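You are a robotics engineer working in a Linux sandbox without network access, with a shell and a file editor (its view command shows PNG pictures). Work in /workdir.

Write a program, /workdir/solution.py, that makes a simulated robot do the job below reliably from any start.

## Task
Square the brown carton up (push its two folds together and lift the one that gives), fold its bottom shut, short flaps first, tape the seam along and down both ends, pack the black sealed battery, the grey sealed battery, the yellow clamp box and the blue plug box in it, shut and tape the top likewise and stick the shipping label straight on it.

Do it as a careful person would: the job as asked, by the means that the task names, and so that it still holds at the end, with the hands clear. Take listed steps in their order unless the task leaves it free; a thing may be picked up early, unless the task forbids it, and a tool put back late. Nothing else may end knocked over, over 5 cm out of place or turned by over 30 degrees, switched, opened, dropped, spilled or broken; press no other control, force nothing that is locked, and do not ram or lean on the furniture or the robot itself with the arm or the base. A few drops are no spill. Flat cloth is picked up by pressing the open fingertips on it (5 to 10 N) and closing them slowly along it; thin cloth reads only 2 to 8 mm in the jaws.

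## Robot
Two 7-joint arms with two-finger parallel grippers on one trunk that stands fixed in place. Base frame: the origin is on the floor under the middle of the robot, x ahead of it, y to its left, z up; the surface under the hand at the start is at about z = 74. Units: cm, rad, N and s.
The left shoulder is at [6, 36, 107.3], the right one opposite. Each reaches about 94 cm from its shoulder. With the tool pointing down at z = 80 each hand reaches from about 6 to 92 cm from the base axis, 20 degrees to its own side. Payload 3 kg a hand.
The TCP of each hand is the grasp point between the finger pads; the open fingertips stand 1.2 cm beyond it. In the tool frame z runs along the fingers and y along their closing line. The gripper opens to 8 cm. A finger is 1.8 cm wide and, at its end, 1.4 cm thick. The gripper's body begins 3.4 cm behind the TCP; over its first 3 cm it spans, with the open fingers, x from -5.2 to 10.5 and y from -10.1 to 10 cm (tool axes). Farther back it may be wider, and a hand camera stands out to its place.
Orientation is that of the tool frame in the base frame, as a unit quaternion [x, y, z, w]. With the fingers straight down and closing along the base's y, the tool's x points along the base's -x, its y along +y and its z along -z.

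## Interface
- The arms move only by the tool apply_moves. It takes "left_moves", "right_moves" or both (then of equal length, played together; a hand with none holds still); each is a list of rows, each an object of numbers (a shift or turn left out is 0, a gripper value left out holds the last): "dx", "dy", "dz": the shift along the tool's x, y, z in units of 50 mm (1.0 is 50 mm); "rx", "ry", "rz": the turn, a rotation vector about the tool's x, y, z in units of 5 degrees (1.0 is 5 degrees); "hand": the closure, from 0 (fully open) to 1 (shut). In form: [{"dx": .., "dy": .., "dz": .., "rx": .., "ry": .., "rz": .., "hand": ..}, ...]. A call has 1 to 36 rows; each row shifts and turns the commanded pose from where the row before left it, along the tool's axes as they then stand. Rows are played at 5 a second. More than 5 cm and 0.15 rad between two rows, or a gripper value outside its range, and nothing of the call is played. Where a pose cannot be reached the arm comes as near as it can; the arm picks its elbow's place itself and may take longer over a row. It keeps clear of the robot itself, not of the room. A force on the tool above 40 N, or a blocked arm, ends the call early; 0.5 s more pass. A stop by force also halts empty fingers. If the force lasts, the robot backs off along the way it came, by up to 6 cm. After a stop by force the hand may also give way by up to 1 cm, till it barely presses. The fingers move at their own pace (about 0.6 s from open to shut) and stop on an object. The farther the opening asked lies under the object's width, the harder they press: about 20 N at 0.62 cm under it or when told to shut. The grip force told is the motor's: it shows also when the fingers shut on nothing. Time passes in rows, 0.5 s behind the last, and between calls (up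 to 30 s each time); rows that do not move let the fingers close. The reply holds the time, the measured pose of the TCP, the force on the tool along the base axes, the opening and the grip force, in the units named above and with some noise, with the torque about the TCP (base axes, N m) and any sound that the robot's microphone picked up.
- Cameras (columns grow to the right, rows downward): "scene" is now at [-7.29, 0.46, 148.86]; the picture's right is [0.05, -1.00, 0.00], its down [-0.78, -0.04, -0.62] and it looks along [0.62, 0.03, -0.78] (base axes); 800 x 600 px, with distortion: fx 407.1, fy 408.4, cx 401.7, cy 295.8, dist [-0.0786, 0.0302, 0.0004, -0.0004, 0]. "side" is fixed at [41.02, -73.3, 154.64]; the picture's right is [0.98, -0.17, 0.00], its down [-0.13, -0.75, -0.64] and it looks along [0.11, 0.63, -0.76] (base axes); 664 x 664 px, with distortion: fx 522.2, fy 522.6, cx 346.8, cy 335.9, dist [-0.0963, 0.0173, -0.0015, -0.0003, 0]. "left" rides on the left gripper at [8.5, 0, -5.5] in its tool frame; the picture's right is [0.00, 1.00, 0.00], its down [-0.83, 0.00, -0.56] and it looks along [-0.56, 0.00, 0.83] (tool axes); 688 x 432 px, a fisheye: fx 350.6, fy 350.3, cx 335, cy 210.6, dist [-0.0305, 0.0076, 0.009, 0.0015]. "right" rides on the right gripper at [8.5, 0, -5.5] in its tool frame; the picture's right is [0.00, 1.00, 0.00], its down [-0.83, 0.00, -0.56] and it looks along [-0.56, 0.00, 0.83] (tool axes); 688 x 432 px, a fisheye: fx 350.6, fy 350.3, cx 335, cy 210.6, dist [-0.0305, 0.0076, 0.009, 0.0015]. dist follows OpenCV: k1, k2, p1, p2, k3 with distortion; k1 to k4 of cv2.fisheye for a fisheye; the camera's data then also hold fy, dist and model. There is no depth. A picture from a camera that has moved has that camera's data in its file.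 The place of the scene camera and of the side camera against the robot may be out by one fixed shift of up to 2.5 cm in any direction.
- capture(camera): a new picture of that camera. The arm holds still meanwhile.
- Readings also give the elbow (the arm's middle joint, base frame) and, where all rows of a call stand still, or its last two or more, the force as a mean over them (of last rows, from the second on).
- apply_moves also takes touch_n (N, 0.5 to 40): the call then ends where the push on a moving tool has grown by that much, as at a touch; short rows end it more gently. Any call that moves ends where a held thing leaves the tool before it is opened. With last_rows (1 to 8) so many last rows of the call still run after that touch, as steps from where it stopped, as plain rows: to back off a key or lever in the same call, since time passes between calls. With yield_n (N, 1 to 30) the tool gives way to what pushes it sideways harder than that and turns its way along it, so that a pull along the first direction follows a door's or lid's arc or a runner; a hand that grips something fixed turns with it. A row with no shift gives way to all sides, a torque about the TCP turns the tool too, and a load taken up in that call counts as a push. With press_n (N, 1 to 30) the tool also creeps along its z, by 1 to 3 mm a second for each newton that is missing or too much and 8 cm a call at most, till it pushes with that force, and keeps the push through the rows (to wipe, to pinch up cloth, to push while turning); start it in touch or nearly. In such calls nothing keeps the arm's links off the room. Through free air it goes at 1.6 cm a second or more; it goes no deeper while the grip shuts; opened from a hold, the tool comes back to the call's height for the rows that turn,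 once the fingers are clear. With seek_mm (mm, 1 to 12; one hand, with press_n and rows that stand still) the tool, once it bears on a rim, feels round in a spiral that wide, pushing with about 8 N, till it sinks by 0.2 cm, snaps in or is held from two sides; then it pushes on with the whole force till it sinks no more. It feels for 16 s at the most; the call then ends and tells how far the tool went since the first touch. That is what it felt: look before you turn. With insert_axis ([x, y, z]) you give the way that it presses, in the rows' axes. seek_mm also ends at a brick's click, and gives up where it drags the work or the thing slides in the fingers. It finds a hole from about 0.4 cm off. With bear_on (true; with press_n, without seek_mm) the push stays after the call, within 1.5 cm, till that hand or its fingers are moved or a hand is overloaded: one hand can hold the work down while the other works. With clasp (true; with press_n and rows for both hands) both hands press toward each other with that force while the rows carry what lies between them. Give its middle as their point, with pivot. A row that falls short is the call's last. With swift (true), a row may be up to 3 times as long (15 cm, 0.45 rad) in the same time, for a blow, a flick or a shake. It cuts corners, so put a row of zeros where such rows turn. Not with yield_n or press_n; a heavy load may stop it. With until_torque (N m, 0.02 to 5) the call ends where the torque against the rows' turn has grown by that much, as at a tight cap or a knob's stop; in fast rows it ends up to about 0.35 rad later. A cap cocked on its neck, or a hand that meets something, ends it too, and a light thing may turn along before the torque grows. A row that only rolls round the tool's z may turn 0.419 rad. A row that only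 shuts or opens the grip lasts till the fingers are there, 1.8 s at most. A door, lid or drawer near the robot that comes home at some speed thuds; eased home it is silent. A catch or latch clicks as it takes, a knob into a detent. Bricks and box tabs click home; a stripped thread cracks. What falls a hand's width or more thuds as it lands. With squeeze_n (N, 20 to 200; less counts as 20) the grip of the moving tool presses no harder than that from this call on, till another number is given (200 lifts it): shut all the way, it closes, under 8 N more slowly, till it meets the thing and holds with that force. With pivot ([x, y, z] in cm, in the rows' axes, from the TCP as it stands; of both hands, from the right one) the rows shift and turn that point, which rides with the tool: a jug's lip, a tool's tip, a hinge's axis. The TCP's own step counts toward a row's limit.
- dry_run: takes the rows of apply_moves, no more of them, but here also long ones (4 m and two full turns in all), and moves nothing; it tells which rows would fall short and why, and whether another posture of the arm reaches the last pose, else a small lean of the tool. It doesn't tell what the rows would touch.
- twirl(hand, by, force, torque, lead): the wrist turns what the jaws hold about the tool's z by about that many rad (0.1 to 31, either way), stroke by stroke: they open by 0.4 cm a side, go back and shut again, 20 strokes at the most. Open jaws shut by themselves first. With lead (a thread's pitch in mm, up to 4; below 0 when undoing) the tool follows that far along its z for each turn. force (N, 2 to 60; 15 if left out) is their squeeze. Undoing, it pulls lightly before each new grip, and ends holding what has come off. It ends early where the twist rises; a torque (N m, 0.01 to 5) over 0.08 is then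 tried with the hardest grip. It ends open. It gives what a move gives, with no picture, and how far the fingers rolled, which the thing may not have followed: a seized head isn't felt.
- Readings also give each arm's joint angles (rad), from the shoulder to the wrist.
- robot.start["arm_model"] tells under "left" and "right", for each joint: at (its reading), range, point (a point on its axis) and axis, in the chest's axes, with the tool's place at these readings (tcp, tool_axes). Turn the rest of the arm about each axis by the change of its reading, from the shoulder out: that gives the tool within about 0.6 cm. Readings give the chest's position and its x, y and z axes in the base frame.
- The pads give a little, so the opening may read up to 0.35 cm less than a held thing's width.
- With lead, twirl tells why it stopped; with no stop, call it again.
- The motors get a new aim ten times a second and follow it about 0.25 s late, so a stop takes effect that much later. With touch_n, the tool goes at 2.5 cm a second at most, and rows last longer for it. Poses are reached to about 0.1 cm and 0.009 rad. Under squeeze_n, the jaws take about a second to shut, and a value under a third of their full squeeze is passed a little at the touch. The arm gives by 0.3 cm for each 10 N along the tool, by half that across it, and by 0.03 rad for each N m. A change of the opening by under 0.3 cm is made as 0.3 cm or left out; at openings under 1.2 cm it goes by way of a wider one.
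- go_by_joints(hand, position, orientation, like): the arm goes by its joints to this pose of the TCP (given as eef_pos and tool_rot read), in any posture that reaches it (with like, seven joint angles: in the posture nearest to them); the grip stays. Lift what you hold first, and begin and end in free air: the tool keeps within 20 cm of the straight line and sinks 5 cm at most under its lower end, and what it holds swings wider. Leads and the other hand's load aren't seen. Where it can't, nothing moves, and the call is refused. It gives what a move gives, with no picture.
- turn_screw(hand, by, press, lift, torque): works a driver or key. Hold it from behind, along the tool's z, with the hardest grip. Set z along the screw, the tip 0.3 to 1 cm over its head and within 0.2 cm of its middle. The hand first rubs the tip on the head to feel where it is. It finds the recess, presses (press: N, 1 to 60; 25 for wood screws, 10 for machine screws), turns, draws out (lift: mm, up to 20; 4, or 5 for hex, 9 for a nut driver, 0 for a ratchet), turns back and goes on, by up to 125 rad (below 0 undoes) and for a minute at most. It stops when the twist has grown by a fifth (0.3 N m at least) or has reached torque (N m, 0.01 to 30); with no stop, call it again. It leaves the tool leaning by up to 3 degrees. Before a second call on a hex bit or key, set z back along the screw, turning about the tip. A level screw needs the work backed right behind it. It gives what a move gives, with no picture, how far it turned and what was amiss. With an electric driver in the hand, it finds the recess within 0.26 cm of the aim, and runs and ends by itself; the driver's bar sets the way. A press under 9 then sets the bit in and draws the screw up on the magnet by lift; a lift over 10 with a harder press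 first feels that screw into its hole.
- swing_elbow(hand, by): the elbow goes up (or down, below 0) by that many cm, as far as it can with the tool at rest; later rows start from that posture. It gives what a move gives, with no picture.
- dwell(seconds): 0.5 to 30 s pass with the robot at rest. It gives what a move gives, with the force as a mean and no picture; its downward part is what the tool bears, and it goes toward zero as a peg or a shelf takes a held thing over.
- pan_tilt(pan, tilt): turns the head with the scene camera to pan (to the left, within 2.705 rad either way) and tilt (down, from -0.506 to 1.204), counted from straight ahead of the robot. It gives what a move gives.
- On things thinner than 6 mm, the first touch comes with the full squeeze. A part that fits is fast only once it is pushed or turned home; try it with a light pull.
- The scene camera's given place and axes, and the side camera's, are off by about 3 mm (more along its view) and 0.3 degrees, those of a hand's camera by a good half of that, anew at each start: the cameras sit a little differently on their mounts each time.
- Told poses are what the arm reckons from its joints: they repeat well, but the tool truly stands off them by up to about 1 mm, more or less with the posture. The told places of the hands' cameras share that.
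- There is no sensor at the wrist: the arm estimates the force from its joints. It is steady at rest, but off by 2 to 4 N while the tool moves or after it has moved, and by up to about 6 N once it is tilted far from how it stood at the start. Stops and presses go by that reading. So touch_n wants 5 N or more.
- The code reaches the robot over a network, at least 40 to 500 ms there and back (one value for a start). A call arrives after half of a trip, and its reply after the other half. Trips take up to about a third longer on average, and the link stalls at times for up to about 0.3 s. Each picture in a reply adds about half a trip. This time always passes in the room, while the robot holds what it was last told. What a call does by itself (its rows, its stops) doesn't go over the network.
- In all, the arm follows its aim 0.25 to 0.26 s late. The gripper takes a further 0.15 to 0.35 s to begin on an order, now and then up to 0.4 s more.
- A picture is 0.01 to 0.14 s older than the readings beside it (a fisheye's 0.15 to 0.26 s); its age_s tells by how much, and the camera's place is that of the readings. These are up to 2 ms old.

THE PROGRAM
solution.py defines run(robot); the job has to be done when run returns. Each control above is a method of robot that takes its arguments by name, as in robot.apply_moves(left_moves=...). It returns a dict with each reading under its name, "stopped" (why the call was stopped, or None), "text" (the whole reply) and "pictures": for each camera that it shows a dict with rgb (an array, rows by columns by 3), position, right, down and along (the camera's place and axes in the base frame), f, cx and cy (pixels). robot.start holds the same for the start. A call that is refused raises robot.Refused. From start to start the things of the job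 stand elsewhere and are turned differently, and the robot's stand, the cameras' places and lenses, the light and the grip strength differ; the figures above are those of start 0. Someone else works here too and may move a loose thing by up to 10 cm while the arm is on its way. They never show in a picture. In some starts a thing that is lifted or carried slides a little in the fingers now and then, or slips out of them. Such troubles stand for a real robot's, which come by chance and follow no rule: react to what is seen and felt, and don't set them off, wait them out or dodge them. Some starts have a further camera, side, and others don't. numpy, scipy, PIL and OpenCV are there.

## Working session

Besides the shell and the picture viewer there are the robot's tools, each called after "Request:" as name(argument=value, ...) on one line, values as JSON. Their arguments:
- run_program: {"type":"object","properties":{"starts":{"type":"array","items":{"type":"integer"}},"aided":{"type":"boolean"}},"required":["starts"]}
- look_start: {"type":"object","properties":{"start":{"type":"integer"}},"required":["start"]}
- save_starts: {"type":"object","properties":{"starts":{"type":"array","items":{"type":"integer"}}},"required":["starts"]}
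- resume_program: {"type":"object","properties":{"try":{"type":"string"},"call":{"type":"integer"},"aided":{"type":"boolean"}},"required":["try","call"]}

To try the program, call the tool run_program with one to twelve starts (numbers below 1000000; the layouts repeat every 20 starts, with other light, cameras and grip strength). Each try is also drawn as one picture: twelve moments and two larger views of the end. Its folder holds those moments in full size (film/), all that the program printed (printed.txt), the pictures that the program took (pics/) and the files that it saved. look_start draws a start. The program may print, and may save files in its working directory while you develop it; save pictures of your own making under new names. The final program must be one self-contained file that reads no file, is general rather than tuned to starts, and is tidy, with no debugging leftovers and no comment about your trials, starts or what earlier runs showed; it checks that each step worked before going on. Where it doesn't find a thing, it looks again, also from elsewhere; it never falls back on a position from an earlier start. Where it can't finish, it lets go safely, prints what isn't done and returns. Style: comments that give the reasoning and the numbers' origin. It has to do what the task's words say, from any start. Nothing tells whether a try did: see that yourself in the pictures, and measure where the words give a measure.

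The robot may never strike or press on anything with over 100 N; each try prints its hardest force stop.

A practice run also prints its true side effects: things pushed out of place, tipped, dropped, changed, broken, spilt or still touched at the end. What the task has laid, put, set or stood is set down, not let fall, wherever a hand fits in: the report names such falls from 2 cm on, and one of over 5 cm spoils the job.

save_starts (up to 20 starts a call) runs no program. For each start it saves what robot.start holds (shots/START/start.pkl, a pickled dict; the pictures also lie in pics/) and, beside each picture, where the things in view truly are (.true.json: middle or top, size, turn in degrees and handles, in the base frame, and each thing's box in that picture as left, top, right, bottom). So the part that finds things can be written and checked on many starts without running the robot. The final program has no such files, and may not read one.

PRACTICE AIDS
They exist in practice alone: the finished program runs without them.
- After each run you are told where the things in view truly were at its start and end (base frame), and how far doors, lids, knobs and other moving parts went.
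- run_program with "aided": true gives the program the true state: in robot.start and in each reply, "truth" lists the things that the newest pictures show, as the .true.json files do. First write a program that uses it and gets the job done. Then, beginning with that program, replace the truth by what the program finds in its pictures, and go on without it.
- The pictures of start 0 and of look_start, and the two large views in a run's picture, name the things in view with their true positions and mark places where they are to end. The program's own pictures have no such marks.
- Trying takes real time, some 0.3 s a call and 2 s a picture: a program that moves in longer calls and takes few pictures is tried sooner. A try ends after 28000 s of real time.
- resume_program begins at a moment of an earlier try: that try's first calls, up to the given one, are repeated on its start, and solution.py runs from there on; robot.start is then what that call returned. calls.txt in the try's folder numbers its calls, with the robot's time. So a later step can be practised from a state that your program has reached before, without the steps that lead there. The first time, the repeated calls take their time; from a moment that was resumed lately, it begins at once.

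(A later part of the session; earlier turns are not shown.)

Request:
run_program(starts=[180,182,185,188,189,190,191,193,194,195,196,198])

```text
start 180: the program ran to its end; ended at 1061 s after 439 calls; force stops 0; side effects: none; picture: runs/130_start180/film.png
truly, at the start (base frame, cm): brown carton middle [43.2, -5.8, 74.2], turned -82.0 degrees; black sealed battery middle [40.6, 14.4, 76.9], turned 77.0 degrees; brown carton inside top [38.8, -6.5, 82.8], turned -82.0 degrees; grey sealed battery middle [58.9, 22.3, 76.9], turned -57.0 degrees; yellow clamp box middle [48.5, 32.6, 76.0], turned 30.0 degrees; blue plug box middle [66.3, 3.9, 76.2], turned 57.0 degrees; shipping label middle [72.8, -38.3, 81.5], turned -95.0 degrees; brown carton back top flap middle [55.0, -21.3, 75.2], turned to 0.0 degrees (shut 90.0, open 0.0); brown carton right top flap middle [55.1, -24.8, 74.5], turned to -0.0 degrees (shut 90.0, open 0.0); brown carton back wall middle [45.7, -22.7, 75.2], turned to 178.0 degrees (shut 90.0, open 0.0); brown carton right wall middle [46.2, -26.2, 74.5], turned to 2.0 degrees (shut 90.0, open 0.0); brown carton front top flap middle [52.5, -4.5, 74.2], turned to 0.0 degrees (shut 90.0, open 0.0); brown carton left top flap middle [51.6, -1.1, 74.9], turned to 0.0 degrees (shut 90.0, open 0.0); label feeder middle [75.4, -38.5, 77.7], turned -95.0 degrees; brown carton left wall middle [42.7, -2.4, 74.9], turned to 2.0 degrees (shut 90.0, open 0.0); brown carton back bottom flap middle [36.4, -24.0, 75.2], turned to 0.0 degrees (shut 90.0, open 0.0)
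truly, at the end (base frame, cm): brown carton middle [52.1, 15.7, 79.2], turned 0.0 degrees; black sealed battery middle [46.9, 4.4, 77.6], turned 91.0 degrees; brown carton inside top [52.0, 7.0, 74.8], turned 0.0 degrees; grey sealed battery middle [53.3, 4.4, 77.2], turned -90.0 degrees; yellow clamp box middle [61.2, 4.0, 76.7], turned -92.0 degrees; blue plug box middle [42.5, 4.2, 77.0], turned 91.0 degrees; shipping label middle [51.3, 3.2, 84.5], turned -90.0 degrees; red tape gun middle [50.0, -50.0, 76.9], turned 30.0 degrees; brown carton front top flap middle [52.0, 11.4, 84.3], turned to 90.2 degrees (shut 90.0, open 0.0); brown carton left top flap middle [44.3, 7.1, 83.9], turned to 89.9 degrees (shut 90.0, open 0.0)
truly, parts that move: brown carton back top flap turns from 90 (shut) to 0 (open) degrees: 0 at the start, -71.2 to 90.3 on the way, 90.1 at the end; brown carton right top flap turns from 90 (shut) to 0 (open) degrees: -0 at the start, -0 to 114.4 on the way, 89.9 at the end; brown carton back wall turns from 90 (shut) to 0 (open) degrees: 178 at the start, 45.4 to 178 on the way, 91.4 at the end; brown carton right wall turns from 90 (shut) to 0 (open) degrees: 2 at the start, 2 to 134.6 on the way, 88.6 at the end; brown carton front top flap turns from 90 (shut) to 0 (open) degrees: 0 at the start, -2 to 90.3 on the way, 90.2 at the end; brown carton left top flap turns from 90 (shut) to 0 (open) degrees: 0 at the start, 0 to 113.7 on the way, 89.9 at the end; brown carton left wall turns from 90 (shut) to 0 (open) degrees: 2 at the start, 2 to 134.6 on the way, 88.6 at the end; brown carton back bottom flap turns from 90 (shut) to 0 (open) degrees: 0 at the start, -63.4 to 90.3 on the way, 90 at the end

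start 182: the program ran to its end; ended at 1159 s after 486 calls; force stops 0; side effects: none; picture: runs/130_start182/film.png
truly, at the start (base frame, cm): brown carton middle [44.3, 8.2, 74.2], turned -74.0 degrees; black sealed battery middle [48.5, 29.0, 76.9], turned -165.0 degrees; brown carton inside top [40.0, 7.0, 82.8], turned -74.0 degrees; grey sealed battery middle [35.0, 41.9, 76.9], turned -62.0 degrees; yellow clamp box middle [44.9, 40.9, 76.0], turned 171.0 degrees; blue plug box middle [59.9, 32.0, 76.2], turned 115.0 degrees; shipping label middle [67.0, -28.1, 81.5], turned -86.0 degrees; brown carton back wall middle [48.9, -8.1, 75.2], turned to 178.0 degrees (shut 90.0, open 0.0); brown carton right wall middle [49.9, -11.5, 74.5], turned to 2.0 degrees (shut 90.0, open 0.0); brown carton back bottom flap middle [39.9, -10.7, 75.2], turned to 0.0 degrees (shut 90.0, open 0.0); brown carton back top flap middle [57.9, -5.6, 75.2], turned to 0.0 degrees (shut 90.0, open 0.0); brown carton right bottom flap middle [41.2, -13.9, 74.5], turned to -0.0 degrees (shut 90.0, open 0.0); brown carton right top flap middle [58.5, -9.1, 74.5], turned to -0.0 degrees (shut 90.0, open 0.0); brown carton left wall middle [43.4, 11.6, 74.9], turned to 2.0 degrees (shut 90.0, open 0.0); brown carton front bottom flap middle [35.3, 5.7, 74.2], turned to 0.0 degrees (shut 90.0, open 0.0); brown carton front top flap middle [53.4, 10.8, 74.2], turned to 0.0 degrees (shut 90.0, open 0.0)
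truly, at the end (base frame, cm): brown carton middle [51.7, 15.5, 79.2], turned 0.0 degrees; black sealed battery middle [46.6, 4.0, 77.6], turned 91.0 degrees; brown carton inside top [51.7, 6.9, 74.8], turned 0.0 degrees; grey sealed battery middle [53.1, 4.1, 77.2], turned -90.0 degrees; yellow clamp box middle [61.2, 3.9, 76.7], turned 89.0 degrees; blue plug box middle [42.2, 3.9, 77.0], turned 91.0 degrees; shipping label middle [52.1, 2.7, 84.5], turned -90.0 degrees; red tape gun middle [45.0, -32.6, 76.9], turned 33.0 degrees; brown carton front top flap middle [51.7, 11.2, 84.3], turned to 90.2 degrees (shut 90.0, open 0.0); brown carton left top flap middle [44.0, 6.9, 83.9], turned to 89.9 degrees (shut 90.0, open 0.0); label feeder middle [69.6, -27.9, 77.7], turned -86.0 degrees
truly, parts that move: brown carton back wall turns from 90 (shut) to 0 (open) degrees: 178 at the start, 45.4 to 178 on the way, 91 at the end; brown carton right wall turns from 90 (shut) to 0 (open) degrees: 2 at the start, 2 to 134.6 on the way, 89 at the end; brown carton back bottom flap turns from 90 (shut) to 0 (open) degrees: 0 at the start, -63.5 to 90.3 on the way, 90 at the end; brown carton back top flap turns from 90 (shut) to 0 (open) degrees: 0 at the start, -71.2 to 90.3 on the way, 90.1 at the end; brown carton right bottom flap turns from 90 (shut) to 0 (open) degrees: -0 at the start, -0.1 to 115 on the way, 89.7 at the end; brown carton right top flap turns from 90 (shut) to 0 (open) degrees: -0 at the start, -0 to 114.7 on the way, 89.9 at the end; brown carton left wall turns from 90 (shut) to 0 (open) degrees: 2 at the start, 2 to 134.6 on the way, 89 at the end; brown carton front bottom flap turns from 90 (shut) to 0 (open) degrees: 0 at the start, 0 to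 90.3 on the way, 90 at the end

start 185: the program ran to its end; ended at 954 s after 412 calls; force stops 0; side effects: none; picture: runs/130_start185/film.png
truly, at the start (base frame, cm): brown carton middle [49.0, 13.3, 74.2], turned -86.0 degrees; black sealed battery middle [53.5, 33.4, 76.9], turned 175.0 degrees; brown carton inside top [44.5, 13.0, 82.8], turned -86.0 degrees; grey sealed battery middle [73.4, 32.6, 76.9], turned -49.0 degrees; yellow clamp box middle [46.4, 51.3, 76.0], turned 40.0 degrees; blue plug box middle [70.5, 16.9, 76.2], turned -33.0 degrees; shipping label middle [70.5, -25.0, 81.5], turned -90.0 degrees; label feeder middle [73.1, -25.0, 77.7], turned -90.0 degrees; brown carton right top flap middle [59.3, -6.5, 74.5], turned to -0.0 degrees (shut 90.0, open 0.0); brown carton back top flap middle [59.5, -3.0, 75.2], turned to 0.0 degrees (shut 90.0, open 0.0); carton leaflet middle [92.9, 0.0, 87.3], turned -90.0 degrees; brown carton right wall middle [50.3, -7.2, 74.5], turned to 2.0 degrees (shut 90.0, open 0.0); brown carton back wall middle [50.1, -3.6, 75.2], turned to 178.0 degrees (shut 90.0, open 0.0); red tape gun middle [49.5, -30.6, 76.9], turned 35.0 degrees; brown carton left top flap middle [57.7, 17.4, 74.9], turned to 0.0 degrees (shut 90.0, open 0.0); brown carton left wall middle [48.8, 16.8, 74.9], turned to 2.0 degrees (shut 90.0, open 0.0)
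truly, at the end (base frame, cm): brown carton middle [51.8, 15.5, 79.2], turned 0.0 degrees; black sealed battery middle [46.8, 4.2, 77.6], turned 91.0 degrees; brown carton inside top [51.8, 6.8, 74.8], turned 0.0 degrees; grey sealed battery middle [53.1, 4.1, 77.2], turned -90.0 degrees; yellow clamp box middle [61.1, 3.6, 76.7], turned -90.0 degrees; blue plug box middle [42.3, 4.2, 77.0], turned -89.0 degrees; shipping label middle [52.5, 2.6, 84.5], turned -89.0 degrees; red tape gun middle [49.2, -30.9, 76.9], turned 34.0 degrees; brown carton front top flap middle [51.8, 11.2, 84.3], turned to 90.2 degrees (shut 90.0, open 0.0); brown carton left top flap middle [44.2, 6.9, 83.9], turned to 89.9 degrees (shut 90.0, open 0.0)
truly, parts that move: brown carton right top flap turns from 90 (shut) to 0 (open) degrees: -0 at the start, -0 to 113.2 on the way, 89.9 at the end; brown carton back top flap turns from 90 (shut) to 0 (open) degrees: 0 at the start, -71.5 to 90.3 on the way, 90.1 at the end; brown carton right wall turns from 90 (shut) to 0 (open) degrees: 2 at the start, 2 to 134.2 on the way, 88.6 at the end; brown carton back wall turns from 90 (shut) to 0 (open) degrees: 178 at the start, 45.8 to 178 on the way, 91.4 at the end; brown carton left top flap turns from 90 (shut) to 0 (open) degrees: 0 at the start, 0 to 113.7 on the way, 89.9 at the end; brown carton left wall turns from 90 (shut) to 0 (open) degrees: 2 at the start, 2 to 134.2 on the way, 88.6 at the end; brown carton left bottom flap turns from 90 (shut) to 0 (open) degrees: 0 at the start, 0 to 114.1 on the way, 89.7 at the end; brown carton back bottom flap turns from 90 (shut) to 0 (open) degrees: 0 at the start, -63.3 to 90.3 on the way, 90 at the end

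start 188: the program ran to its end; ended at 1227 s after 500 calls; force stops 0; side effects: none; picture: runs/130_start188/film.png
truly, at the start (base frame, cm): brown carton middle [67.2, 12.4, 74.2], turned -162.0 degrees; black sealed battery middle [48.1, 28.0, 76.9], turned 173.0 degrees; brown carton inside top [65.8, 16.6, 82.8], turned -162.0 degrees; grey sealed battery middle [83.5, 40.0, 76.9], turned 170.0 degrees; yellow clamp box middle [64.0, 36.5, 76.0], turned -4.0 degrees; blue plug box middle [46.2, 44.4, 76.2], turned 9.0 degrees; shipping label middle [77.0, -22.1, 81.5], turned -92.0 degrees; brown carton back top flap middle [53.9, -1.8, 75.2], turned to 0.0 degrees (shut 90.0, open 0.0); brown carton right top flap middle [50.5, -2.5, 74.5], turned to -0.0 degrees (shut 90.0, open 0.0); brown carton back wall middle [51.0, 7.1, 75.2], turned to 178.0 degrees (shut 90.0, open 0.0); brown carton front top flap middle [70.1, 3.5, 74.2], turned to 0.0 degrees (shut 90.0, open 0.0); brown carton right wall middle [47.7, 6.0, 74.5], turned to 2.0 degrees (shut 90.0, open 0.0); brown carton left top flap middle [73.3, 4.9, 74.9], turned to 0.0 degrees (shut 90.0, open 0.0); brown carton back bottom flap middle [48.1, 16.0, 75.2], turned to 0.0 degrees (shut 90.0, open 0.0); brown carton left wall middle [70.5, 13.5, 74.9], turned to 2.0 degrees (shut 90.0, open 0.0); brown carton right bottom flap middle [44.9, 14.6, 74.5], turned to -0.0 degrees (shut 90.0, open 0.0)
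truly, at the end (base frame, cm): brown carton middle [52.3, 15.3, 79.2], turned 0.0 degrees; black sealed battery middle [47.2, 3.8, 77.6], turned 91.0 degrees; brown carton inside top [52.3, 6.6, 74.8], turned 0.0 degrees; grey sealed battery middle [53.6, 3.9, 77.2], turned 90.0 degrees; yellow clamp box middle [61.5, 3.8, 76.7], turned -90.0 degrees; blue plug box middle [42.7, 3.6, 77.0], turned -89.0 degrees; shipping label middle [52.1, 2.5, 84.5], turned -91.0 degrees; red tape gun middle [57.7, -42.1, 76.9], turned 11.0 degrees; brown carton front top flap middle [52.3, 11.0, 84.3], turned to 90.2 degrees (shut 90.0, open 0.0); brown carton left top flap middle [44.6, 6.7, 83.9], turned to 89.9 degrees (shut 90.0, open 0.0)
truly, parts that move: brown carton back top flap turns from 90 (shut) to 0 (open) degrees: 0 at the start, -71.7 to 90.3 on the way, 90.1 at the end; brown carton right top flap turns from 90 (shut) to 0 (open) degrees: -0 at the start, -0.1 to 114.6 on the way, 89.9 at the end; brown carton back wall turns from 90 (shut) to 0 (open) degrees: 178 at the start, 45 to 178 on the way, 91.1 at the end; brown carton front top flap turns from 90 (shut) to 0 (open) degrees: 0 at the start, -1.9 to 90.3 on the way, 90.2 at the end; brown carton right wall turns from 90 (shut) to 0 (open) degrees: 2 at the start, 2 to 135 on the way, 88.9 at the end; brown carton left top flap turns from 90 (shut) to 0 (open) degrees: 0 at the start, -0.1 to 113.7 on the way, 89.9 at the end; brown carton back bottom flap turns from 90 (shut) to 0 (open) degrees: 0 at the start, -63.6 to 90.3 on the way, 90 at the end; brown carton left wall turns from 90 (shut) to 0 (open) degrees: 2 at the start, 2 to 135 on the way, 88.9 at the end

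start 189: the program ran to its end; ended at 964 s after 437 calls; force stops 0; side effects: none; picture: runs/130_start189/film.png
truly, at the start (base frame, cm): brown carton middle [44.5, 19.1, 74.2], turned -46.0 degrees; black sealed battery middle [51.8, 37.5, 76.9], turned 144.0 degrees; brown carton inside top [41.3, 16.0, 82.8], turned -46.0 degrees; grey sealed battery middle [60.7, 40.3, 76.9], turned -100.0 degrees; yellow clamp box middle [55.1, 53.7, 76.0], turned 160.0 degrees; blue plug box middle [36.1, 44.1, 76.2], turned -127.0 degrees; shipping label middle [62.4, -23.1, 81.5], turned -90.0 degrees; brown carton left top flap middle [48.6, 27.8, 74.9], turned to 0.0 degrees (shut 90.0, open 0.0); brown carton front top flap middle [51.3, 25.6, 74.2], turned to 0.0 degrees (shut 90.0, open 0.0); carton leaflet middle [85.6, -4.2, 87.3], turned -84.0 degrees; brown carton left wall middle [42.1, 21.6, 74.9], turned to 2.0 degrees (shut 90.0, open 0.0); brown carton right wall middle [58.8, 4.3, 74.5], turned to 2.0 degrees (shut 90.0, open 0.0); brown carton back wall middle [56.3, 6.8, 75.2], turned to 178.0 degrees (shut 90.0, open 0.0); brown carton right bottom flap middle [52.3, -1.9, 74.5], turned to -0.0 degrees (shut 90.0, open 0.0); brown carton right top flap middle [65.2, 10.5, 74.5], turned to -0.0 degrees (shut 90.0, open 0.0); brown carton back bottom flap middle [49.6, 0.3, 75.2], turned to 0.0 degrees (shut 90.0, open 0.0)
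truly, at the end (base frame, cm): brown carton middle [47.3, 16.7, 79.2], turned 0.0 degrees; black sealed battery middle [42.6, 5.2, 77.6], turned 90.0 degrees; brown carton inside top [47.3, 8.0, 74.8], turned 0.0 degrees; grey sealed battery middle [49.0, 5.1, 77.2], turned -90.0 degrees; yellow clamp box middle [57.0, 5.0, 76.7], turned 90.0 degrees; blue plug box middle [38.1, 5.1, 77.0], turned -89.0 degrees; shipping label middle [48.1, 3.9, 84.5], turned -90.0 degrees; red tape gun middle [40.0, -33.2, 76.9], turned 32.0 degrees; brown carton front top flap middle [47.3, 12.4, 84.3], turned to 90.2 degrees (shut 90.0, open 0.0); brown carton left top flap middle [39.7, 8.1, 83.9], turned to 89.9 degrees (shut 90.0, open 0.0); label feeder middle [64.9, -23.1, 77.7], turned -90.0 degrees; brown carton right top flap middle [55.4, 7.9, 83.9], turned to 89.9 degrees (shut 90.0, open 0.0)
truly, parts that move: brown carton left top flap turns from 90 (shut) to 0 (open) degrees: 0 at the start, 0 to 113 on the way, 89.9 at the end; brown carton front top flap turns from 90 (shut) to 0 (open) degrees: 0 at the start, -3.4 to 90.3 on the way, 90.2 at the end; brown carton left wall turns from 90 (shut) to 0 (open) degrees: 2 at the start, 2 to 134.4 on the way, 88.3 at the end; brown carton right wall turns from 90 (shut) to 0 (open) degrees: 2 at the start, 2 to 134.5 on the way, 88.3 at the end; brown carton back wall turns from 90 (shut) to 0 (open) degrees: 178 at the start, 45.6 to 178 on the way, 91.7 at the end; brown carton right bottom flap turns from 90 (shut) to 0 (open) degrees: -0 at the start, -0.1 to 115.1 on the way, 89.7 at the end; brown carton right top flap turns from 90 (shut) to 0 (open) degrees: -0 at the start, -0 to 114.4 on the way, 89.9 at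 the end; brown carton back bottom flap turns from 90 (shut) to 0 (open) degrees: 0 at the start, -63.2 to 90.3 on the way, 90 at the end

start 190: the program ran to its end; ended at 1166 s after 561 calls; force stops 0; side effects: none; picture: runs/130_start190/film.png
truly, at the start (base frame, cm): brown carton middle [54.7, -9.1, 74.2], turned -102.0 degrees; black sealed battery middle [80.1, -1.5, 76.9], turned -48.0 degrees; brown carton inside top [50.3, -8.2, 82.8], turned -102.0 degrees; grey sealed battery middle [52.9, 14.6, 76.9], turned 143.0 degrees; yellow clamp box middle [45.4, 30.9, 76.0], turned 62.0 degrees; blue plug box middle [58.5, 35.5, 76.2], turned 30.0 degrees; shipping label middle [77.0, -44.8, 81.5], turned -89.0 degrees; brown carton back wall middle [51.3, -25.8, 75.2], turned to 178.0 degrees (shut 90.0, open 0.0); brown carton back bottom flap middle [42.1, -23.9, 75.2], turned to 0.0 degrees (shut 90.0, open 0.0); brown carton back top flap middle [60.4, -27.7, 75.2], turned to 0.0 degrees (shut 90.0, open 0.0); brown carton right bottom flap middle [41.7, -27.4, 74.5], turned to -0.0 degrees (shut 90.0, open 0.0); brown carton left wall middle [55.4, -5.7, 74.9], turned to 2.0 degrees (shut 90.0, open 0.0); brown carton front bottom flap middle [45.5, -7.2, 74.2], turned to 0.0 degrees (shut 90.0, open 0.0); brown carton front top flap middle [63.9, -11.0, 74.2], turned to 0.0 degrees (shut 90.0, open 0.0); brown carton left bottom flap middle [46.6, -3.9, 74.9], turned to 0.0 degrees (shut 90.0, open 0.0); brown carton left top flap middle [64.2, -7.5, 74.9], turned to 0.0 degrees (shut 90.0, open 0.0)
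truly, at the end (base frame, cm): brown carton middle [52.1, 15.5, 79.2], turned 0.0 degrees; black sealed battery middle [47.0, 3.9, 77.6], turned -90.0 degrees; brown carton inside top [52.1, 6.8, 74.8], turned 0.0 degrees; grey sealed battery middle [53.6, 4.2, 77.2], turned 90.0 degrees; yellow clamp box middle [61.2, 3.9, 76.7], turned 88.0 degrees; blue plug box middle [42.5, 3.9, 77.0], turned -90.0 degrees; shipping label middle [53.5, 2.9, 84.5], turned -89.0 degrees; red tape gun middle [55.3, -52.7, 76.9], turned 31.0 degrees; brown carton front top flap middle [52.1, 11.2, 84.3], turned to 90.2 degrees (shut 90.0, open 0.0); brown carton left top flap middle [44.0, 6.6, 83.9], turned to 89.9 degrees (shut 90.0, open 0.0)
truly, parts that move: brown carton back wall turns from 90 (shut) to 0 (open) degrees: 178 at the start, 45.7 to 178 on the way, 87.9 at the end; brown carton back bottom flap turns from 90 (shut) to 0 (open) degrees: 0 at the start, -63.3 to 90.3 on the way, 90 at the end; brown carton back top flap turns from 90 (shut) to 0 (open) degrees: 0 at the start, -71.2 to 90.3 on the way, 90.1 at the end; brown carton right bottom flap turns from 90 (shut) to 0 (open) degrees: -0 at the start, -0 to 113.7 on the way, 89.7 at the end; brown carton left wall turns from 90 (shut) to 0 (open) degrees: 2 at the start, 2 to 134.3 on the way, 92.1 at the end; brown carton front bottom flap turns from 90 (shut) to 0 (open) degrees: 0 at the start, -0.5 to 90.3 on the way, 90 at the end; brown carton front top flap turns from 90 (shut) to 0 (open) degrees: 0 at the start, -5.9 to 90.3 on the way, 90.2 at the end; brown carton left bottom flap turns from 90 (shut) to 0 (open) degrees: 0 at the start, 0 to 114 on the way, 89.7 at the end

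start 191: the program ran to its end; ended at 1276 s after 620 calls; force stops 0; side effects: none; picture: runs/130_start191/film.png
truly, at the start (base frame, cm): brown carton middle [43.7, 6.8, 74.2], turned -93.0 degrees; black sealed battery middle [67.1, 30.3, 76.9], turned 137.0 degrees; brown carton inside top [39.2, 7.0, 82.8], turned -93.0 degrees; grey sealed battery middle [50.6, 23.6, 76.9], turned -164.0 degrees; yellow clamp box middle [66.5, 14.9, 76.0], turned -17.0 degrees; blue plug box middle [42.3, 37.5, 76.2], turned 81.0 degrees; shipping label middle [62.0, -25.7, 81.5], turned -76.0 degrees; carton leaflet middle [85.7, -4.7, 87.3], turned -89.0 degrees; brown carton back top flap middle [52.3, -10.6, 75.2], turned to 0.0 degrees (shut 90.0, open 0.0); label feeder middle [64.5, -25.1, 77.7], turned -76.0 degrees; brown carton left wall middle [43.9, 10.3, 74.9], turned to 2.0 degrees (shut 90.0, open 0.0); brown carton right top flap middle [51.8, -14.1, 74.5], turned to -0.0 degrees (shut 90.0, open 0.0); brown carton front top flap middle [53.1, 6.4, 74.2], turned to 0.0 degrees (shut 90.0, open 0.0); brown carton left bottom flap middle [34.9, 10.7, 74.9], turned to 0.0 degrees (shut 90.0, open 0.0); brown carton left top flap middle [52.8, 9.9, 74.9], turned to 0.0 degrees (shut 90.0, open 0.0); brown carton back wall middle [42.9, -10.2, 75.2], turned to 178.0 degrees (shut 90.0, open 0.0)
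truly, at the end (base frame, cm): brown carton middle [51.4, 15.3, 79.2], turned 0.0 degrees; black sealed battery middle [46.2, 4.0, 77.6], turned 90.0 degrees; brown carton inside top [51.4, 6.6, 74.8], turned 0.0 degrees; grey sealed battery middle [52.7, 3.8, 77.2], turned 90.0 degrees; yellow clamp box middle [60.8, 3.6, 76.7], turned -91.0 degrees; blue plug box middle [41.8, 4.0, 77.0], turned 90.0 degrees; shipping label middle [52.4, 2.3, 84.5], turned -90.0 degrees; red tape gun middle [39.7, -35.6, 76.9], turned 34.0 degrees; brown carton front top flap middle [51.4, 10.9, 84.3], turned to 90.2 degrees (shut 90.0, open 0.0); label feeder middle [64.5, -25.1, 77.7], turned -76.0 degrees; brown carton left top flap middle [43.6, 6.6, 83.9], turned to 89.9 degrees (shut 90.0, open 0.0)
truly, parts that move: brown carton back top flap turns from 90 (shut) to 0 (open) degrees: 0 at the start, -71.3 to 90.3 on the way, 90.1 at the end; brown carton left wall turns from 90 (shut) to 0 (open) degrees: 2 at the start, 2 to 134.2 on the way, 89.3 at the end; brown carton right top flap turns from 90 (shut) to 0 (open) degrees: -0 at the start, -0 to 115.2 on the way, 89.9 at the end; brown carton front top flap turns from 90 (shut) to 0 (open) degrees: 0 at the start, -5.9 to 90.3 on the way, 90.2 at the end; brown carton left bottom flap turns from 90 (shut) to 0 (open) degrees: 0 at the start, 0 to 115 on the way, 89.7 at the end; brown carton left top flap turns from 90 (shut) to 0 (open) degrees: 0 at the start, 0 to 113.6 on the way, 89.9 at the end; brown carton back wall turns from 90 (shut) to 0 (open) degrees: 178 at the start, 45.8 to 178 on the way, 90.7 at the end; brown carton right wall turns from 90 (shut) to 0 (open) degrees: 2 at the start, 2 to 134.2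 on the way, 89.3 at the end

start 193: the program ran to its end; ended at 894 s after 422 calls; force stops 0; side effects: none; picture: runs/130_start193/film.png
truly, at the start (base frame, cm): brown carton middle [36.8, 6.6, 74.2], turned -91.0 degrees; black sealed battery middle [50.5, 41.9, 76.9], turned 51.0 degrees; brown carton inside top [32.3, 6.7, 82.8], turned -91.0 degrees; grey sealed battery middle [60.7, 35.0, 76.9], turned 50.0 degrees; yellow clamp box middle [38.6, 38.9, 76.0], turned 98.0 degrees; blue plug box middle [64.2, 11.9, 76.2], turned 13.0 degrees; shipping label middle [60.5, -35.0, 81.5], turned -90.0 degrees; carton leaflet middle [82.9, -10.0, 87.3], turned -90.0 degrees; label feeder middle [63.1, -35.0, 77.7], turned -90.0 degrees; brown carton back top flap middle [45.8, -10.5, 75.2], turned to 0.0 degrees (shut 90.0, open 0.0); brown carton left top flap middle [45.8, 10.0, 74.9], turned to 0.0 degrees (shut 90.0, open 0.0); brown carton left wall middle [36.8, 10.1, 74.9], turned to 2.0 degrees (shut 90.0, open 0.0); brown carton front top flap middle [46.2, 6.4, 74.2], turned to 0.0 degrees (shut 90.0, open 0.0); brown carton back wall middle [36.4, -10.4, 75.2], turned to 178.0 degrees (shut 90.0, open 0.0); brown carton left bottom flap middle [27.8, 10.3, 74.9], turned to 0.0 degrees (shut 90.0, open 0.0)
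truly, at the end (base frame, cm): brown carton middle [51.9, 15.4, 79.2], turned 0.0 degrees; black sealed battery middle [46.9, 4.1, 77.6], turned 92.0 degrees; brown carton inside top [51.9, 6.7, 74.8], turned 0.0 degrees; grey sealed battery middle [53.3, 3.9, 77.2], turned 90.0 degrees; yellow clamp box middle [61.2, 3.8, 76.7], turned 90.0 degrees; shipping label middle [52.8, 2.7, 84.5], turned -89.0 degrees; red tape gun middle [39.9, -40.7, 76.9], turned 35.0 degrees; label feeder middle [63.1, -35.0, 77.7], turned -90.0 degrees; brown carton front top flap middle [51.9, 11.0, 84.3], turned to 90.2 degrees (shut 90.0, open 0.0); brown carton left top flap middle [44.3, 6.8, 83.9], turned to 89.9 degrees (shut 90.0, open 0.0)
truly, parts that move: brown carton back top flap turns from 90 (shut) to 0 (open) degrees: 0 at the start, -71.3 to 90.3 on the way, 90.1 at the end; brown carton left top flap turns from 90 (shut) to 0 (open) degrees: 0 at the start, 0 to 113.7 on the way, 89.9 at the end; brown carton left wall turns from 90 (shut) to 0 (open) degrees: 2 at the start, 2 to 133.9 on the way, 88.2 at the end; brown carton front top flap turns from 90 (shut) to 0 (open) degrees: 0 at the start, -2.6 to 90.3 on the way, 90.2 at the end; brown carton back wall turns from 90 (shut) to 0 (open) degrees: 178 at the start, 46.1 to 178 on the way, 91.8 at the end; brown carton left bottom flap turns from 90 (shut) to 0 (open) degrees: 0 at the start, 0 to 113.3 on the way, 89.7 at the end; brown carton back bottom flap turns from 90 (shut) to 0 (open) degrees: 0 at the start, -63.4 to 90.3 on the way, 90 at the end; brown carton front bottom flap turns from 90 (shut) to 0 (open) degrees: 0 at the start, -1.3 to 90.3 on the way, 90 at the end

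start 194: the program ran to its end; ended at 1020 s after 458 calls; force stops 0; side effects: none; picture: runs/130_start194/film.png
truly, at the start (base frame, cm): brown carton middle [42.2, 1.2, 74.2], turned 13.0 degrees; black sealed battery middle [33.6, 20.4, 76.9], turned 173.0 degrees; brown carton inside top [43.2, -3.1, 82.8], turned 13.0 degrees; grey sealed battery middle [47.4, 30.7, 76.9], turned 138.0 degrees; yellow clamp box middle [47.8, 43.0, 76.0], turned 80.0 degrees; blue plug box middle [69.7, 34.4, 76.2], turned -115.0 degrees; shipping label middle [62.6, -27.6, 81.5], turned -91.0 degrees; label feeder middle [65.2, -27.7, 77.7], turned -91.0 degrees; brown carton back bottom flap middle [60.8, -4.1, 75.2], turned to 0.0 degrees (shut 90.0, open 0.0); brown carton front bottom flap middle [44.3, -7.9, 74.2], turned to 0.0 degrees (shut 90.0, open 0.0); brown carton left bottom flap middle [40.8, -8.3, 74.9], turned to 0.0 degrees (shut 90.0, open 0.0); red tape gun middle [42.0, -37.3, 76.9], turned 43.0 degrees; brown carton back top flap middle [56.6, 14.2, 75.2], turned to 0.0 degrees (shut 90.0, open 0.0); brown carton back wall middle [58.7, 5.0, 75.2], turned to 178.0 degrees (shut 90.0, open 0.0); brown carton left wall middle [38.7, 0.4, 74.9], turned to 2.0 degrees (shut 90.0, open 0.0); brown carton front top flap middle [40.1, 10.4, 74.2], turned to 0.0 degrees (shut 90.0, open 0.0)
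truly, at the end (base frame, cm): brown carton middle [47.8, 15.6, 79.2], turned 0.0 degrees; black sealed battery middle [43.0, 4.1, 77.6], turned 92.0 degrees; brown carton inside top [47.8, 6.9, 74.8], turned 0.0 degrees; grey sealed battery middle [49.3, 4.1, 77.2], turned 90.0 degrees; yellow clamp box middle [57.3, 3.9, 76.7], turned 90.0 degrees; blue plug box middle [38.5, 4.1, 77.0], turned -88.0 degrees; shipping label middle [47.7, 3.0, 84.5], turned -92.0 degrees; red tape gun middle [42.7, -37.6, 76.9], turned 42.0 degrees; brown carton front top flap middle [47.8, 11.3, 84.3], turned to 90.2 degrees (shut 90.0, open 0.0); label feeder middle [65.2, -27.7, 77.7], turned -91.0 degrees; brown carton left top flap middle [40.3, 7.1, 83.9], turned to 89.9 degrees (shut 90.0, open 0.0)
truly, parts that move: brown carton back bottom flap turns from 90 (shut) to 0 (open) degrees: 0 at the start, -63.5 to 90.3 on the way, 90 at the end; brown carton front bottom flap turns from 90 (shut) to 0 (open) degrees: 0 at the start, -0.9 to 90.3 on the way, 90 at the end; brown carton left bottom flap turns from 90 (shut) to 0 (open) degrees: 0 at the start, 0 to 113.6 on the way, 89.7 at the end; brown carton back top flap turns from 90 (shut) to 0 (open) degrees: 0 at the start, -71.4 to 90.3 on the way, 90.1 at the end; brown carton back wall turns from 90 (shut) to 0 (open) degrees: 178 at the start, 45.5 to 178 on the way, 92.2 at the end; brown carton left wall turns from 90 (shut) to 0 (open) degrees: 2 at the start, 2 to 134.5 on the way, 87.8 at the end; brown carton front top flap turns from 90 (shut) to 0 (open) degrees: 0 at the start, -1.5 to 90.3 on the way, 90.2 at the end; brown carton left top flap turns from 90 (shut) to 0 (open) degrees: 0 at the start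, 0 to 113.5 on the way, 89.9 at the end

start 195: the program ran to its end; ended at 943 s after 427 calls; force stops 0; side effects: none; picture: runs/130_start195/film.png
truly, at the start (base frame, cm): brown carton middle [46.3, 2.1, 74.2], turned -61.0 degrees; black sealed battery middle [42.8, 24.6, 76.9], turned -86.0 degrees; brown carton inside top [42.4, 0.0, 82.8], turned -61.0 degrees; grey sealed battery middle [62.0, 25.5, 76.9], turned -92.0 degrees; yellow clamp box middle [71.5, 12.0, 76.0], turned 63.0 degrees; blue plug box middle [52.3, 36.7, 76.2], turned 149.0 degrees; shipping label middle [67.6, -39.8, 81.5], turned -93.0 degrees; brown carton back wall middle [54.5, -12.7, 75.2], turned to 178.0 degrees (shut 90.0, open 0.0); brown carton right wall middle [56.3, -15.8, 74.5], turned to 2.0 degrees (shut 90.0, open 0.0); brown carton back top flap middle [62.8, -8.2, 75.2], turned to 0.0 degrees (shut 90.0, open 0.0); brown carton right top flap middle [64.1, -11.4, 74.5], turned to -0.0 degrees (shut 90.0, open 0.0); brown carton back bottom flap middle [46.3, -17.3, 75.2], turned to 0.0 degrees (shut 90.0, open 0.0); brown carton right bottom flap middle [48.4, -20.2, 74.5], turned to -0.0 degrees (shut 90.0, open 0.0); brown carton left top flap middle [52.5, 9.6, 74.9], turned to 0.0 degrees (shut 90.0, open 0.0); label feeder middle [70.2, -39.9, 77.7], turned -93.0 degrees; brown carton left wall middle [44.6, 5.2, 74.9], turned to 2.0 degrees (shut 90.0, open 0.0)
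truly, at the end (base frame, cm): brown carton middle [52.0, 15.4, 79.2], turned 0.0 degrees; black sealed battery middle [46.8, 4.1, 77.6], turned -89.0 degrees; brown carton inside top [51.9, 6.7, 74.8], turned 0.0 degrees; grey sealed battery middle [53.2, 4.1, 77.2], turned -90.0 degrees; yellow clamp box middle [61.2, 3.8, 76.7], turned 89.0 degrees; blue plug box middle [42.4, 4.1, 77.0], turned 91.0 degrees; shipping label middle [52.8, 2.8, 84.5], turned -91.0 degrees; red tape gun middle [45.5, -47.0, 76.9], turned 31.0 degrees; brown carton front top flap middle [51.9, 11.1, 84.3], turned to 90.2 degrees (shut 90.0, open 0.0); label feeder middle [70.2, -39.9, 77.7], turned -93.0 degrees; brown carton left top flap middle [44.2, 6.8, 83.9], turned to 89.9 degrees (shut 90.0, open 0.0)
truly, parts that move: brown carton back wall turns from 90 (shut) to 0 (open) degrees: 178 at the start, 45.9 to 178 on the way, 91 at the end; brown carton right wall turns from 90 (shut) to 0 (open) degrees: 2 at the start, 2 to 134.1 on the way, 89 at the end; brown carton back top flap turns from 90 (shut) to 0 (open) degrees: 0 at the start, -71.5 to 90.3 on the way, 90.1 at the end; brown carton right top flap turns from 90 (shut) to 0 (open) degrees: -0 at the start, -0 to 114.5 on the way, 89.9 at the end; brown carton back bottom flap turns from 90 (shut) to 0 (open) degrees: 0 at the start, -63.6 to 90.3 on the way, 90 at the end; brown carton right bottom flap turns from 90 (shut) to 0 (open) degrees: -0 at the start, -0.1 to 115.7 on the way, 89.7 at the end; brown carton left top flap turns from 90 (shut) to 0 (open) degrees: 0 at the start, 0 to 113.7 on the way, 89.9 at the end; brown carton left wall turns from 90 (shut) to 0 (open) degrees: 2 at the start, 2 to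 134.1 on the way, 89 at the end

start 196: the program ran to its end; ended at 1088 s after 441 calls; force stops 0; side effects: none; picture: runs/130_start196/film.png
truly, at the start (base frame, cm): brown carton middle [51.6, 8.9, 74.2], turned -57.0 degrees; black sealed battery middle [45.4, 43.0, 76.9], turned -89.0 degrees; brown carton inside top [47.8, 6.5, 82.8], turned -57.0 degrees; grey sealed battery middle [73.4, 20.7, 76.9], turned 62.0 degrees; yellow clamp box middle [75.2, 6.4, 76.0], turned -44.0 degrees; blue plug box middle [69.4, 36.3, 76.2], turned -73.0 degrees; shipping label middle [71.3, -21.8, 81.5], turned -90.0 degrees; brown carton back bottom flap middle [52.9, -10.5, 75.2], turned to 0.0 degrees (shut 90.0, open 0.0); brown carton right bottom flap middle [55.1, -13.2, 74.5], turned to -0.0 degrees (shut 90.0, open 0.0); brown carton back wall middle [60.8, -5.4, 75.2], turned to 178.0 degrees (shut 90.0, open 0.0); brown carton front bottom flap middle [43.7, 3.8, 74.2], turned to 0.0 degrees (shut 90.0, open 0.0); brown carton left top flap middle [57.2, 16.7, 74.9], turned to 0.0 degrees (shut 90.0, open 0.0); brown carton right wall middle [62.7, -8.3, 74.5], turned to 2.0 degrees (shut 90.0, open 0.0); brown carton left bottom flap middle [42.1, 7.0, 74.9], turned to 0.0 degrees (shut 90.0, open 0.0); brown carton left wall middle [49.7, 11.9, 74.9], turned to 2.0 degrees (shut 90.0, open 0.0); brown carton front top flap middle [59.5, 14.0, 74.2], turned to 0.0 degrees (shut 90.0, open 0.0)
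truly, at the end (base frame, cm): brown carton middle [51.7, 15.5, 79.2], turned 0.0 degrees; black sealed battery middle [46.8, 4.0, 77.6], turned -88.0 degrees; brown carton inside top [51.7, 6.8, 74.8], turned 0.0 degrees; grey sealed battery middle [53.2, 4.0, 77.2], turned 90.0 degrees; yellow clamp box middle [61.4, 3.8, 76.7], turned -90.0 degrees; shipping label middle [52.3, 2.6, 84.5], turned -89.0 degrees; red tape gun middle [49.6, -35.5, 76.9], turned 35.0 degrees; brown carton front top flap middle [51.7, 11.2, 84.3], turned to 90.2 degrees (shut 90.0, open 0.0); brown carton left top flap middle [44.1, 6.9, 83.9], turned to 89.9 degrees (shut 90.0, open 0.0)
truly, parts that move: brown carton back bottom flap turns from 90 (shut) to 0 (open) degrees: 0 at the start, -63.3 to 90.3 on the way, 90 at the end; brown carton right bottom flap turns from 90 (shut) to 0 (open) degrees: -0 at the start, -0.1 to 114.5 on the way, 89.7 at the end; brown carton back wall turns from 90 (shut) to 0 (open) degrees: 178 at the start, 45.1 to 178 on the way, 91.8 at the end; brown carton front bottom flap turns from 90 (shut) to 0 (open) degrees: 0 at the start, -0.9 to 90.3 on the way, 90 at the end; brown carton left top flap turns from 90 (shut) to 0 (open) degrees: 0 at the start, 0 to 113.6 on the way, 89.9 at the end; brown carton right wall turns from 90 (shut) to 0 (open) degrees: 2 at the start, 2 to 134.9 on the way, 88.2 at the end; brown carton left bottom flap turns from 90 (shut) to 0 (open) degrees: 0 at the start, 0 to 114.6 on the way, 89.7 at the end; brown carton left wall turns from 90 (shut) to 0 (open) degrees: 2 at the start, 2 to 134.9 on the way, 88.2 at the end

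start 198: the program ran to its end; ended at 908 s after 418 calls; force stops 0; side effects: none; picture: runs/130_start198/film.png
truly, at the start (base frame, cm): brown carton middle [58.0, -1.5, 74.2], turned -90.0 degrees; black sealed battery middle [76.7, 7.6, 76.9], turned 119.0 degrees; brown carton inside top [53.5, -1.5, 82.8], turned -90.0 degrees; grey sealed battery middle [54.9, 14.9, 76.9], turned -11.0 degrees; yellow clamp box middle [67.5, 37.4, 76.0], turned -178.0 degrees; blue plug box middle [45.4, 18.7, 76.2], turned 90.0 degrees; shipping label middle [75.5, -40.0, 81.5], turned -90.0 degrees; brown carton back wall middle [58.0, -18.5, 75.2], turned to 178.0 degrees (shut 90.0, open 0.0); brown carton back top flap middle [67.4, -18.5, 75.2], turned to 0.0 degrees (shut 90.0, open 0.0); brown carton back bottom flap middle [48.6, -18.5, 75.2], turned to 0.0 degrees (shut 90.0, open 0.0); brown carton right bottom flap middle [49.0, -22.0, 74.5], turned to -0.0 degrees (shut 90.0, open 0.0); red tape gun middle [54.5, -45.6, 76.9], turned 35.0 degrees; brown carton front top flap middle [67.4, -1.5, 74.2], turned to 0.0 degrees (shut 90.0, open 0.0); label feeder middle [78.1, -40.0, 77.7], turned -90.0 degrees; brown carton front bottom flap middle [48.6, -1.5, 74.2], turned to 0.0 degrees (shut 90.0, open 0.0); brown carton left wall middle [58.0, 2.0, 74.9], turned to 2.0 degrees (shut 90.0, open 0.0)
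truly, at the end (base frame, cm): brown carton middle [51.7, 15.5, 79.2], turned -1.0 degrees; black sealed battery middle [46.6, 4.3, 77.6], turned 90.0 degrees; brown carton inside top [51.6, 6.9, 74.8], turned -1.0 degrees; grey sealed battery middle [53.3, 4.3, 77.2], turned -91.0 degrees; yellow clamp box middle [61.2, 4.4, 76.7], turned 90.0 degrees; blue plug box middle [42.2, 4.3, 77.0], turned 90.0 degrees; shipping label middle [52.3, 2.8, 84.5], turned -91.0 degrees; red tape gun middle [54.1, -45.8, 76.9], turned 34.0 degrees; brown carton front top flap middle [51.6, 11.2, 84.3], turned to 90.2 degrees (shut 90.0, open 0.0); brown carton left top flap middle [44.0, 7.0, 83.9], turned to 89.9 degrees (shut 90.0, open 0.0)
truly, parts that move: brown carton back wall turns from 90 (shut) to 0 (open) degrees: 178 at the start, 45.3 to 178 on the way, 91.6 at the end; brown carton back top flap turns from 90 (shut) to 0 (open) degrees: 0 at the start, -71.4 to 90.3 on the way, 90.1 at the end; brown carton back bottom flap turns from 90 (shut) to 0 (open) degrees: 0 at the start, -63.6 to 90.3 on the way, 90 at the end; brown carton right bottom flap turns from 90 (shut) to 0 (open) degrees: -0 at the start, -0 to 115.2 on the way, 89.7 at the end; brown carton front top flap turns from 90 (shut) to 0 (open) degrees: 0 at the start, -2.6 to 90.3 on the way, 90.2 at the end; brown carton front bottom flap turns from 90 (shut) to 0 (open) degrees: 0 at the start, -0.5 to 90.3 on the way, 90 at the end; brown carton left wall turns from 90 (shut) to 0 (open) degrees: 2 at the start, 2 to 134.7 on the way, 88.4 at the end; brown carton left bottom flap turns from 90 (shut) to 0 (open) degrees: 0 at the start, 0 to 114.5 on the way, 89.7 at the end
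```

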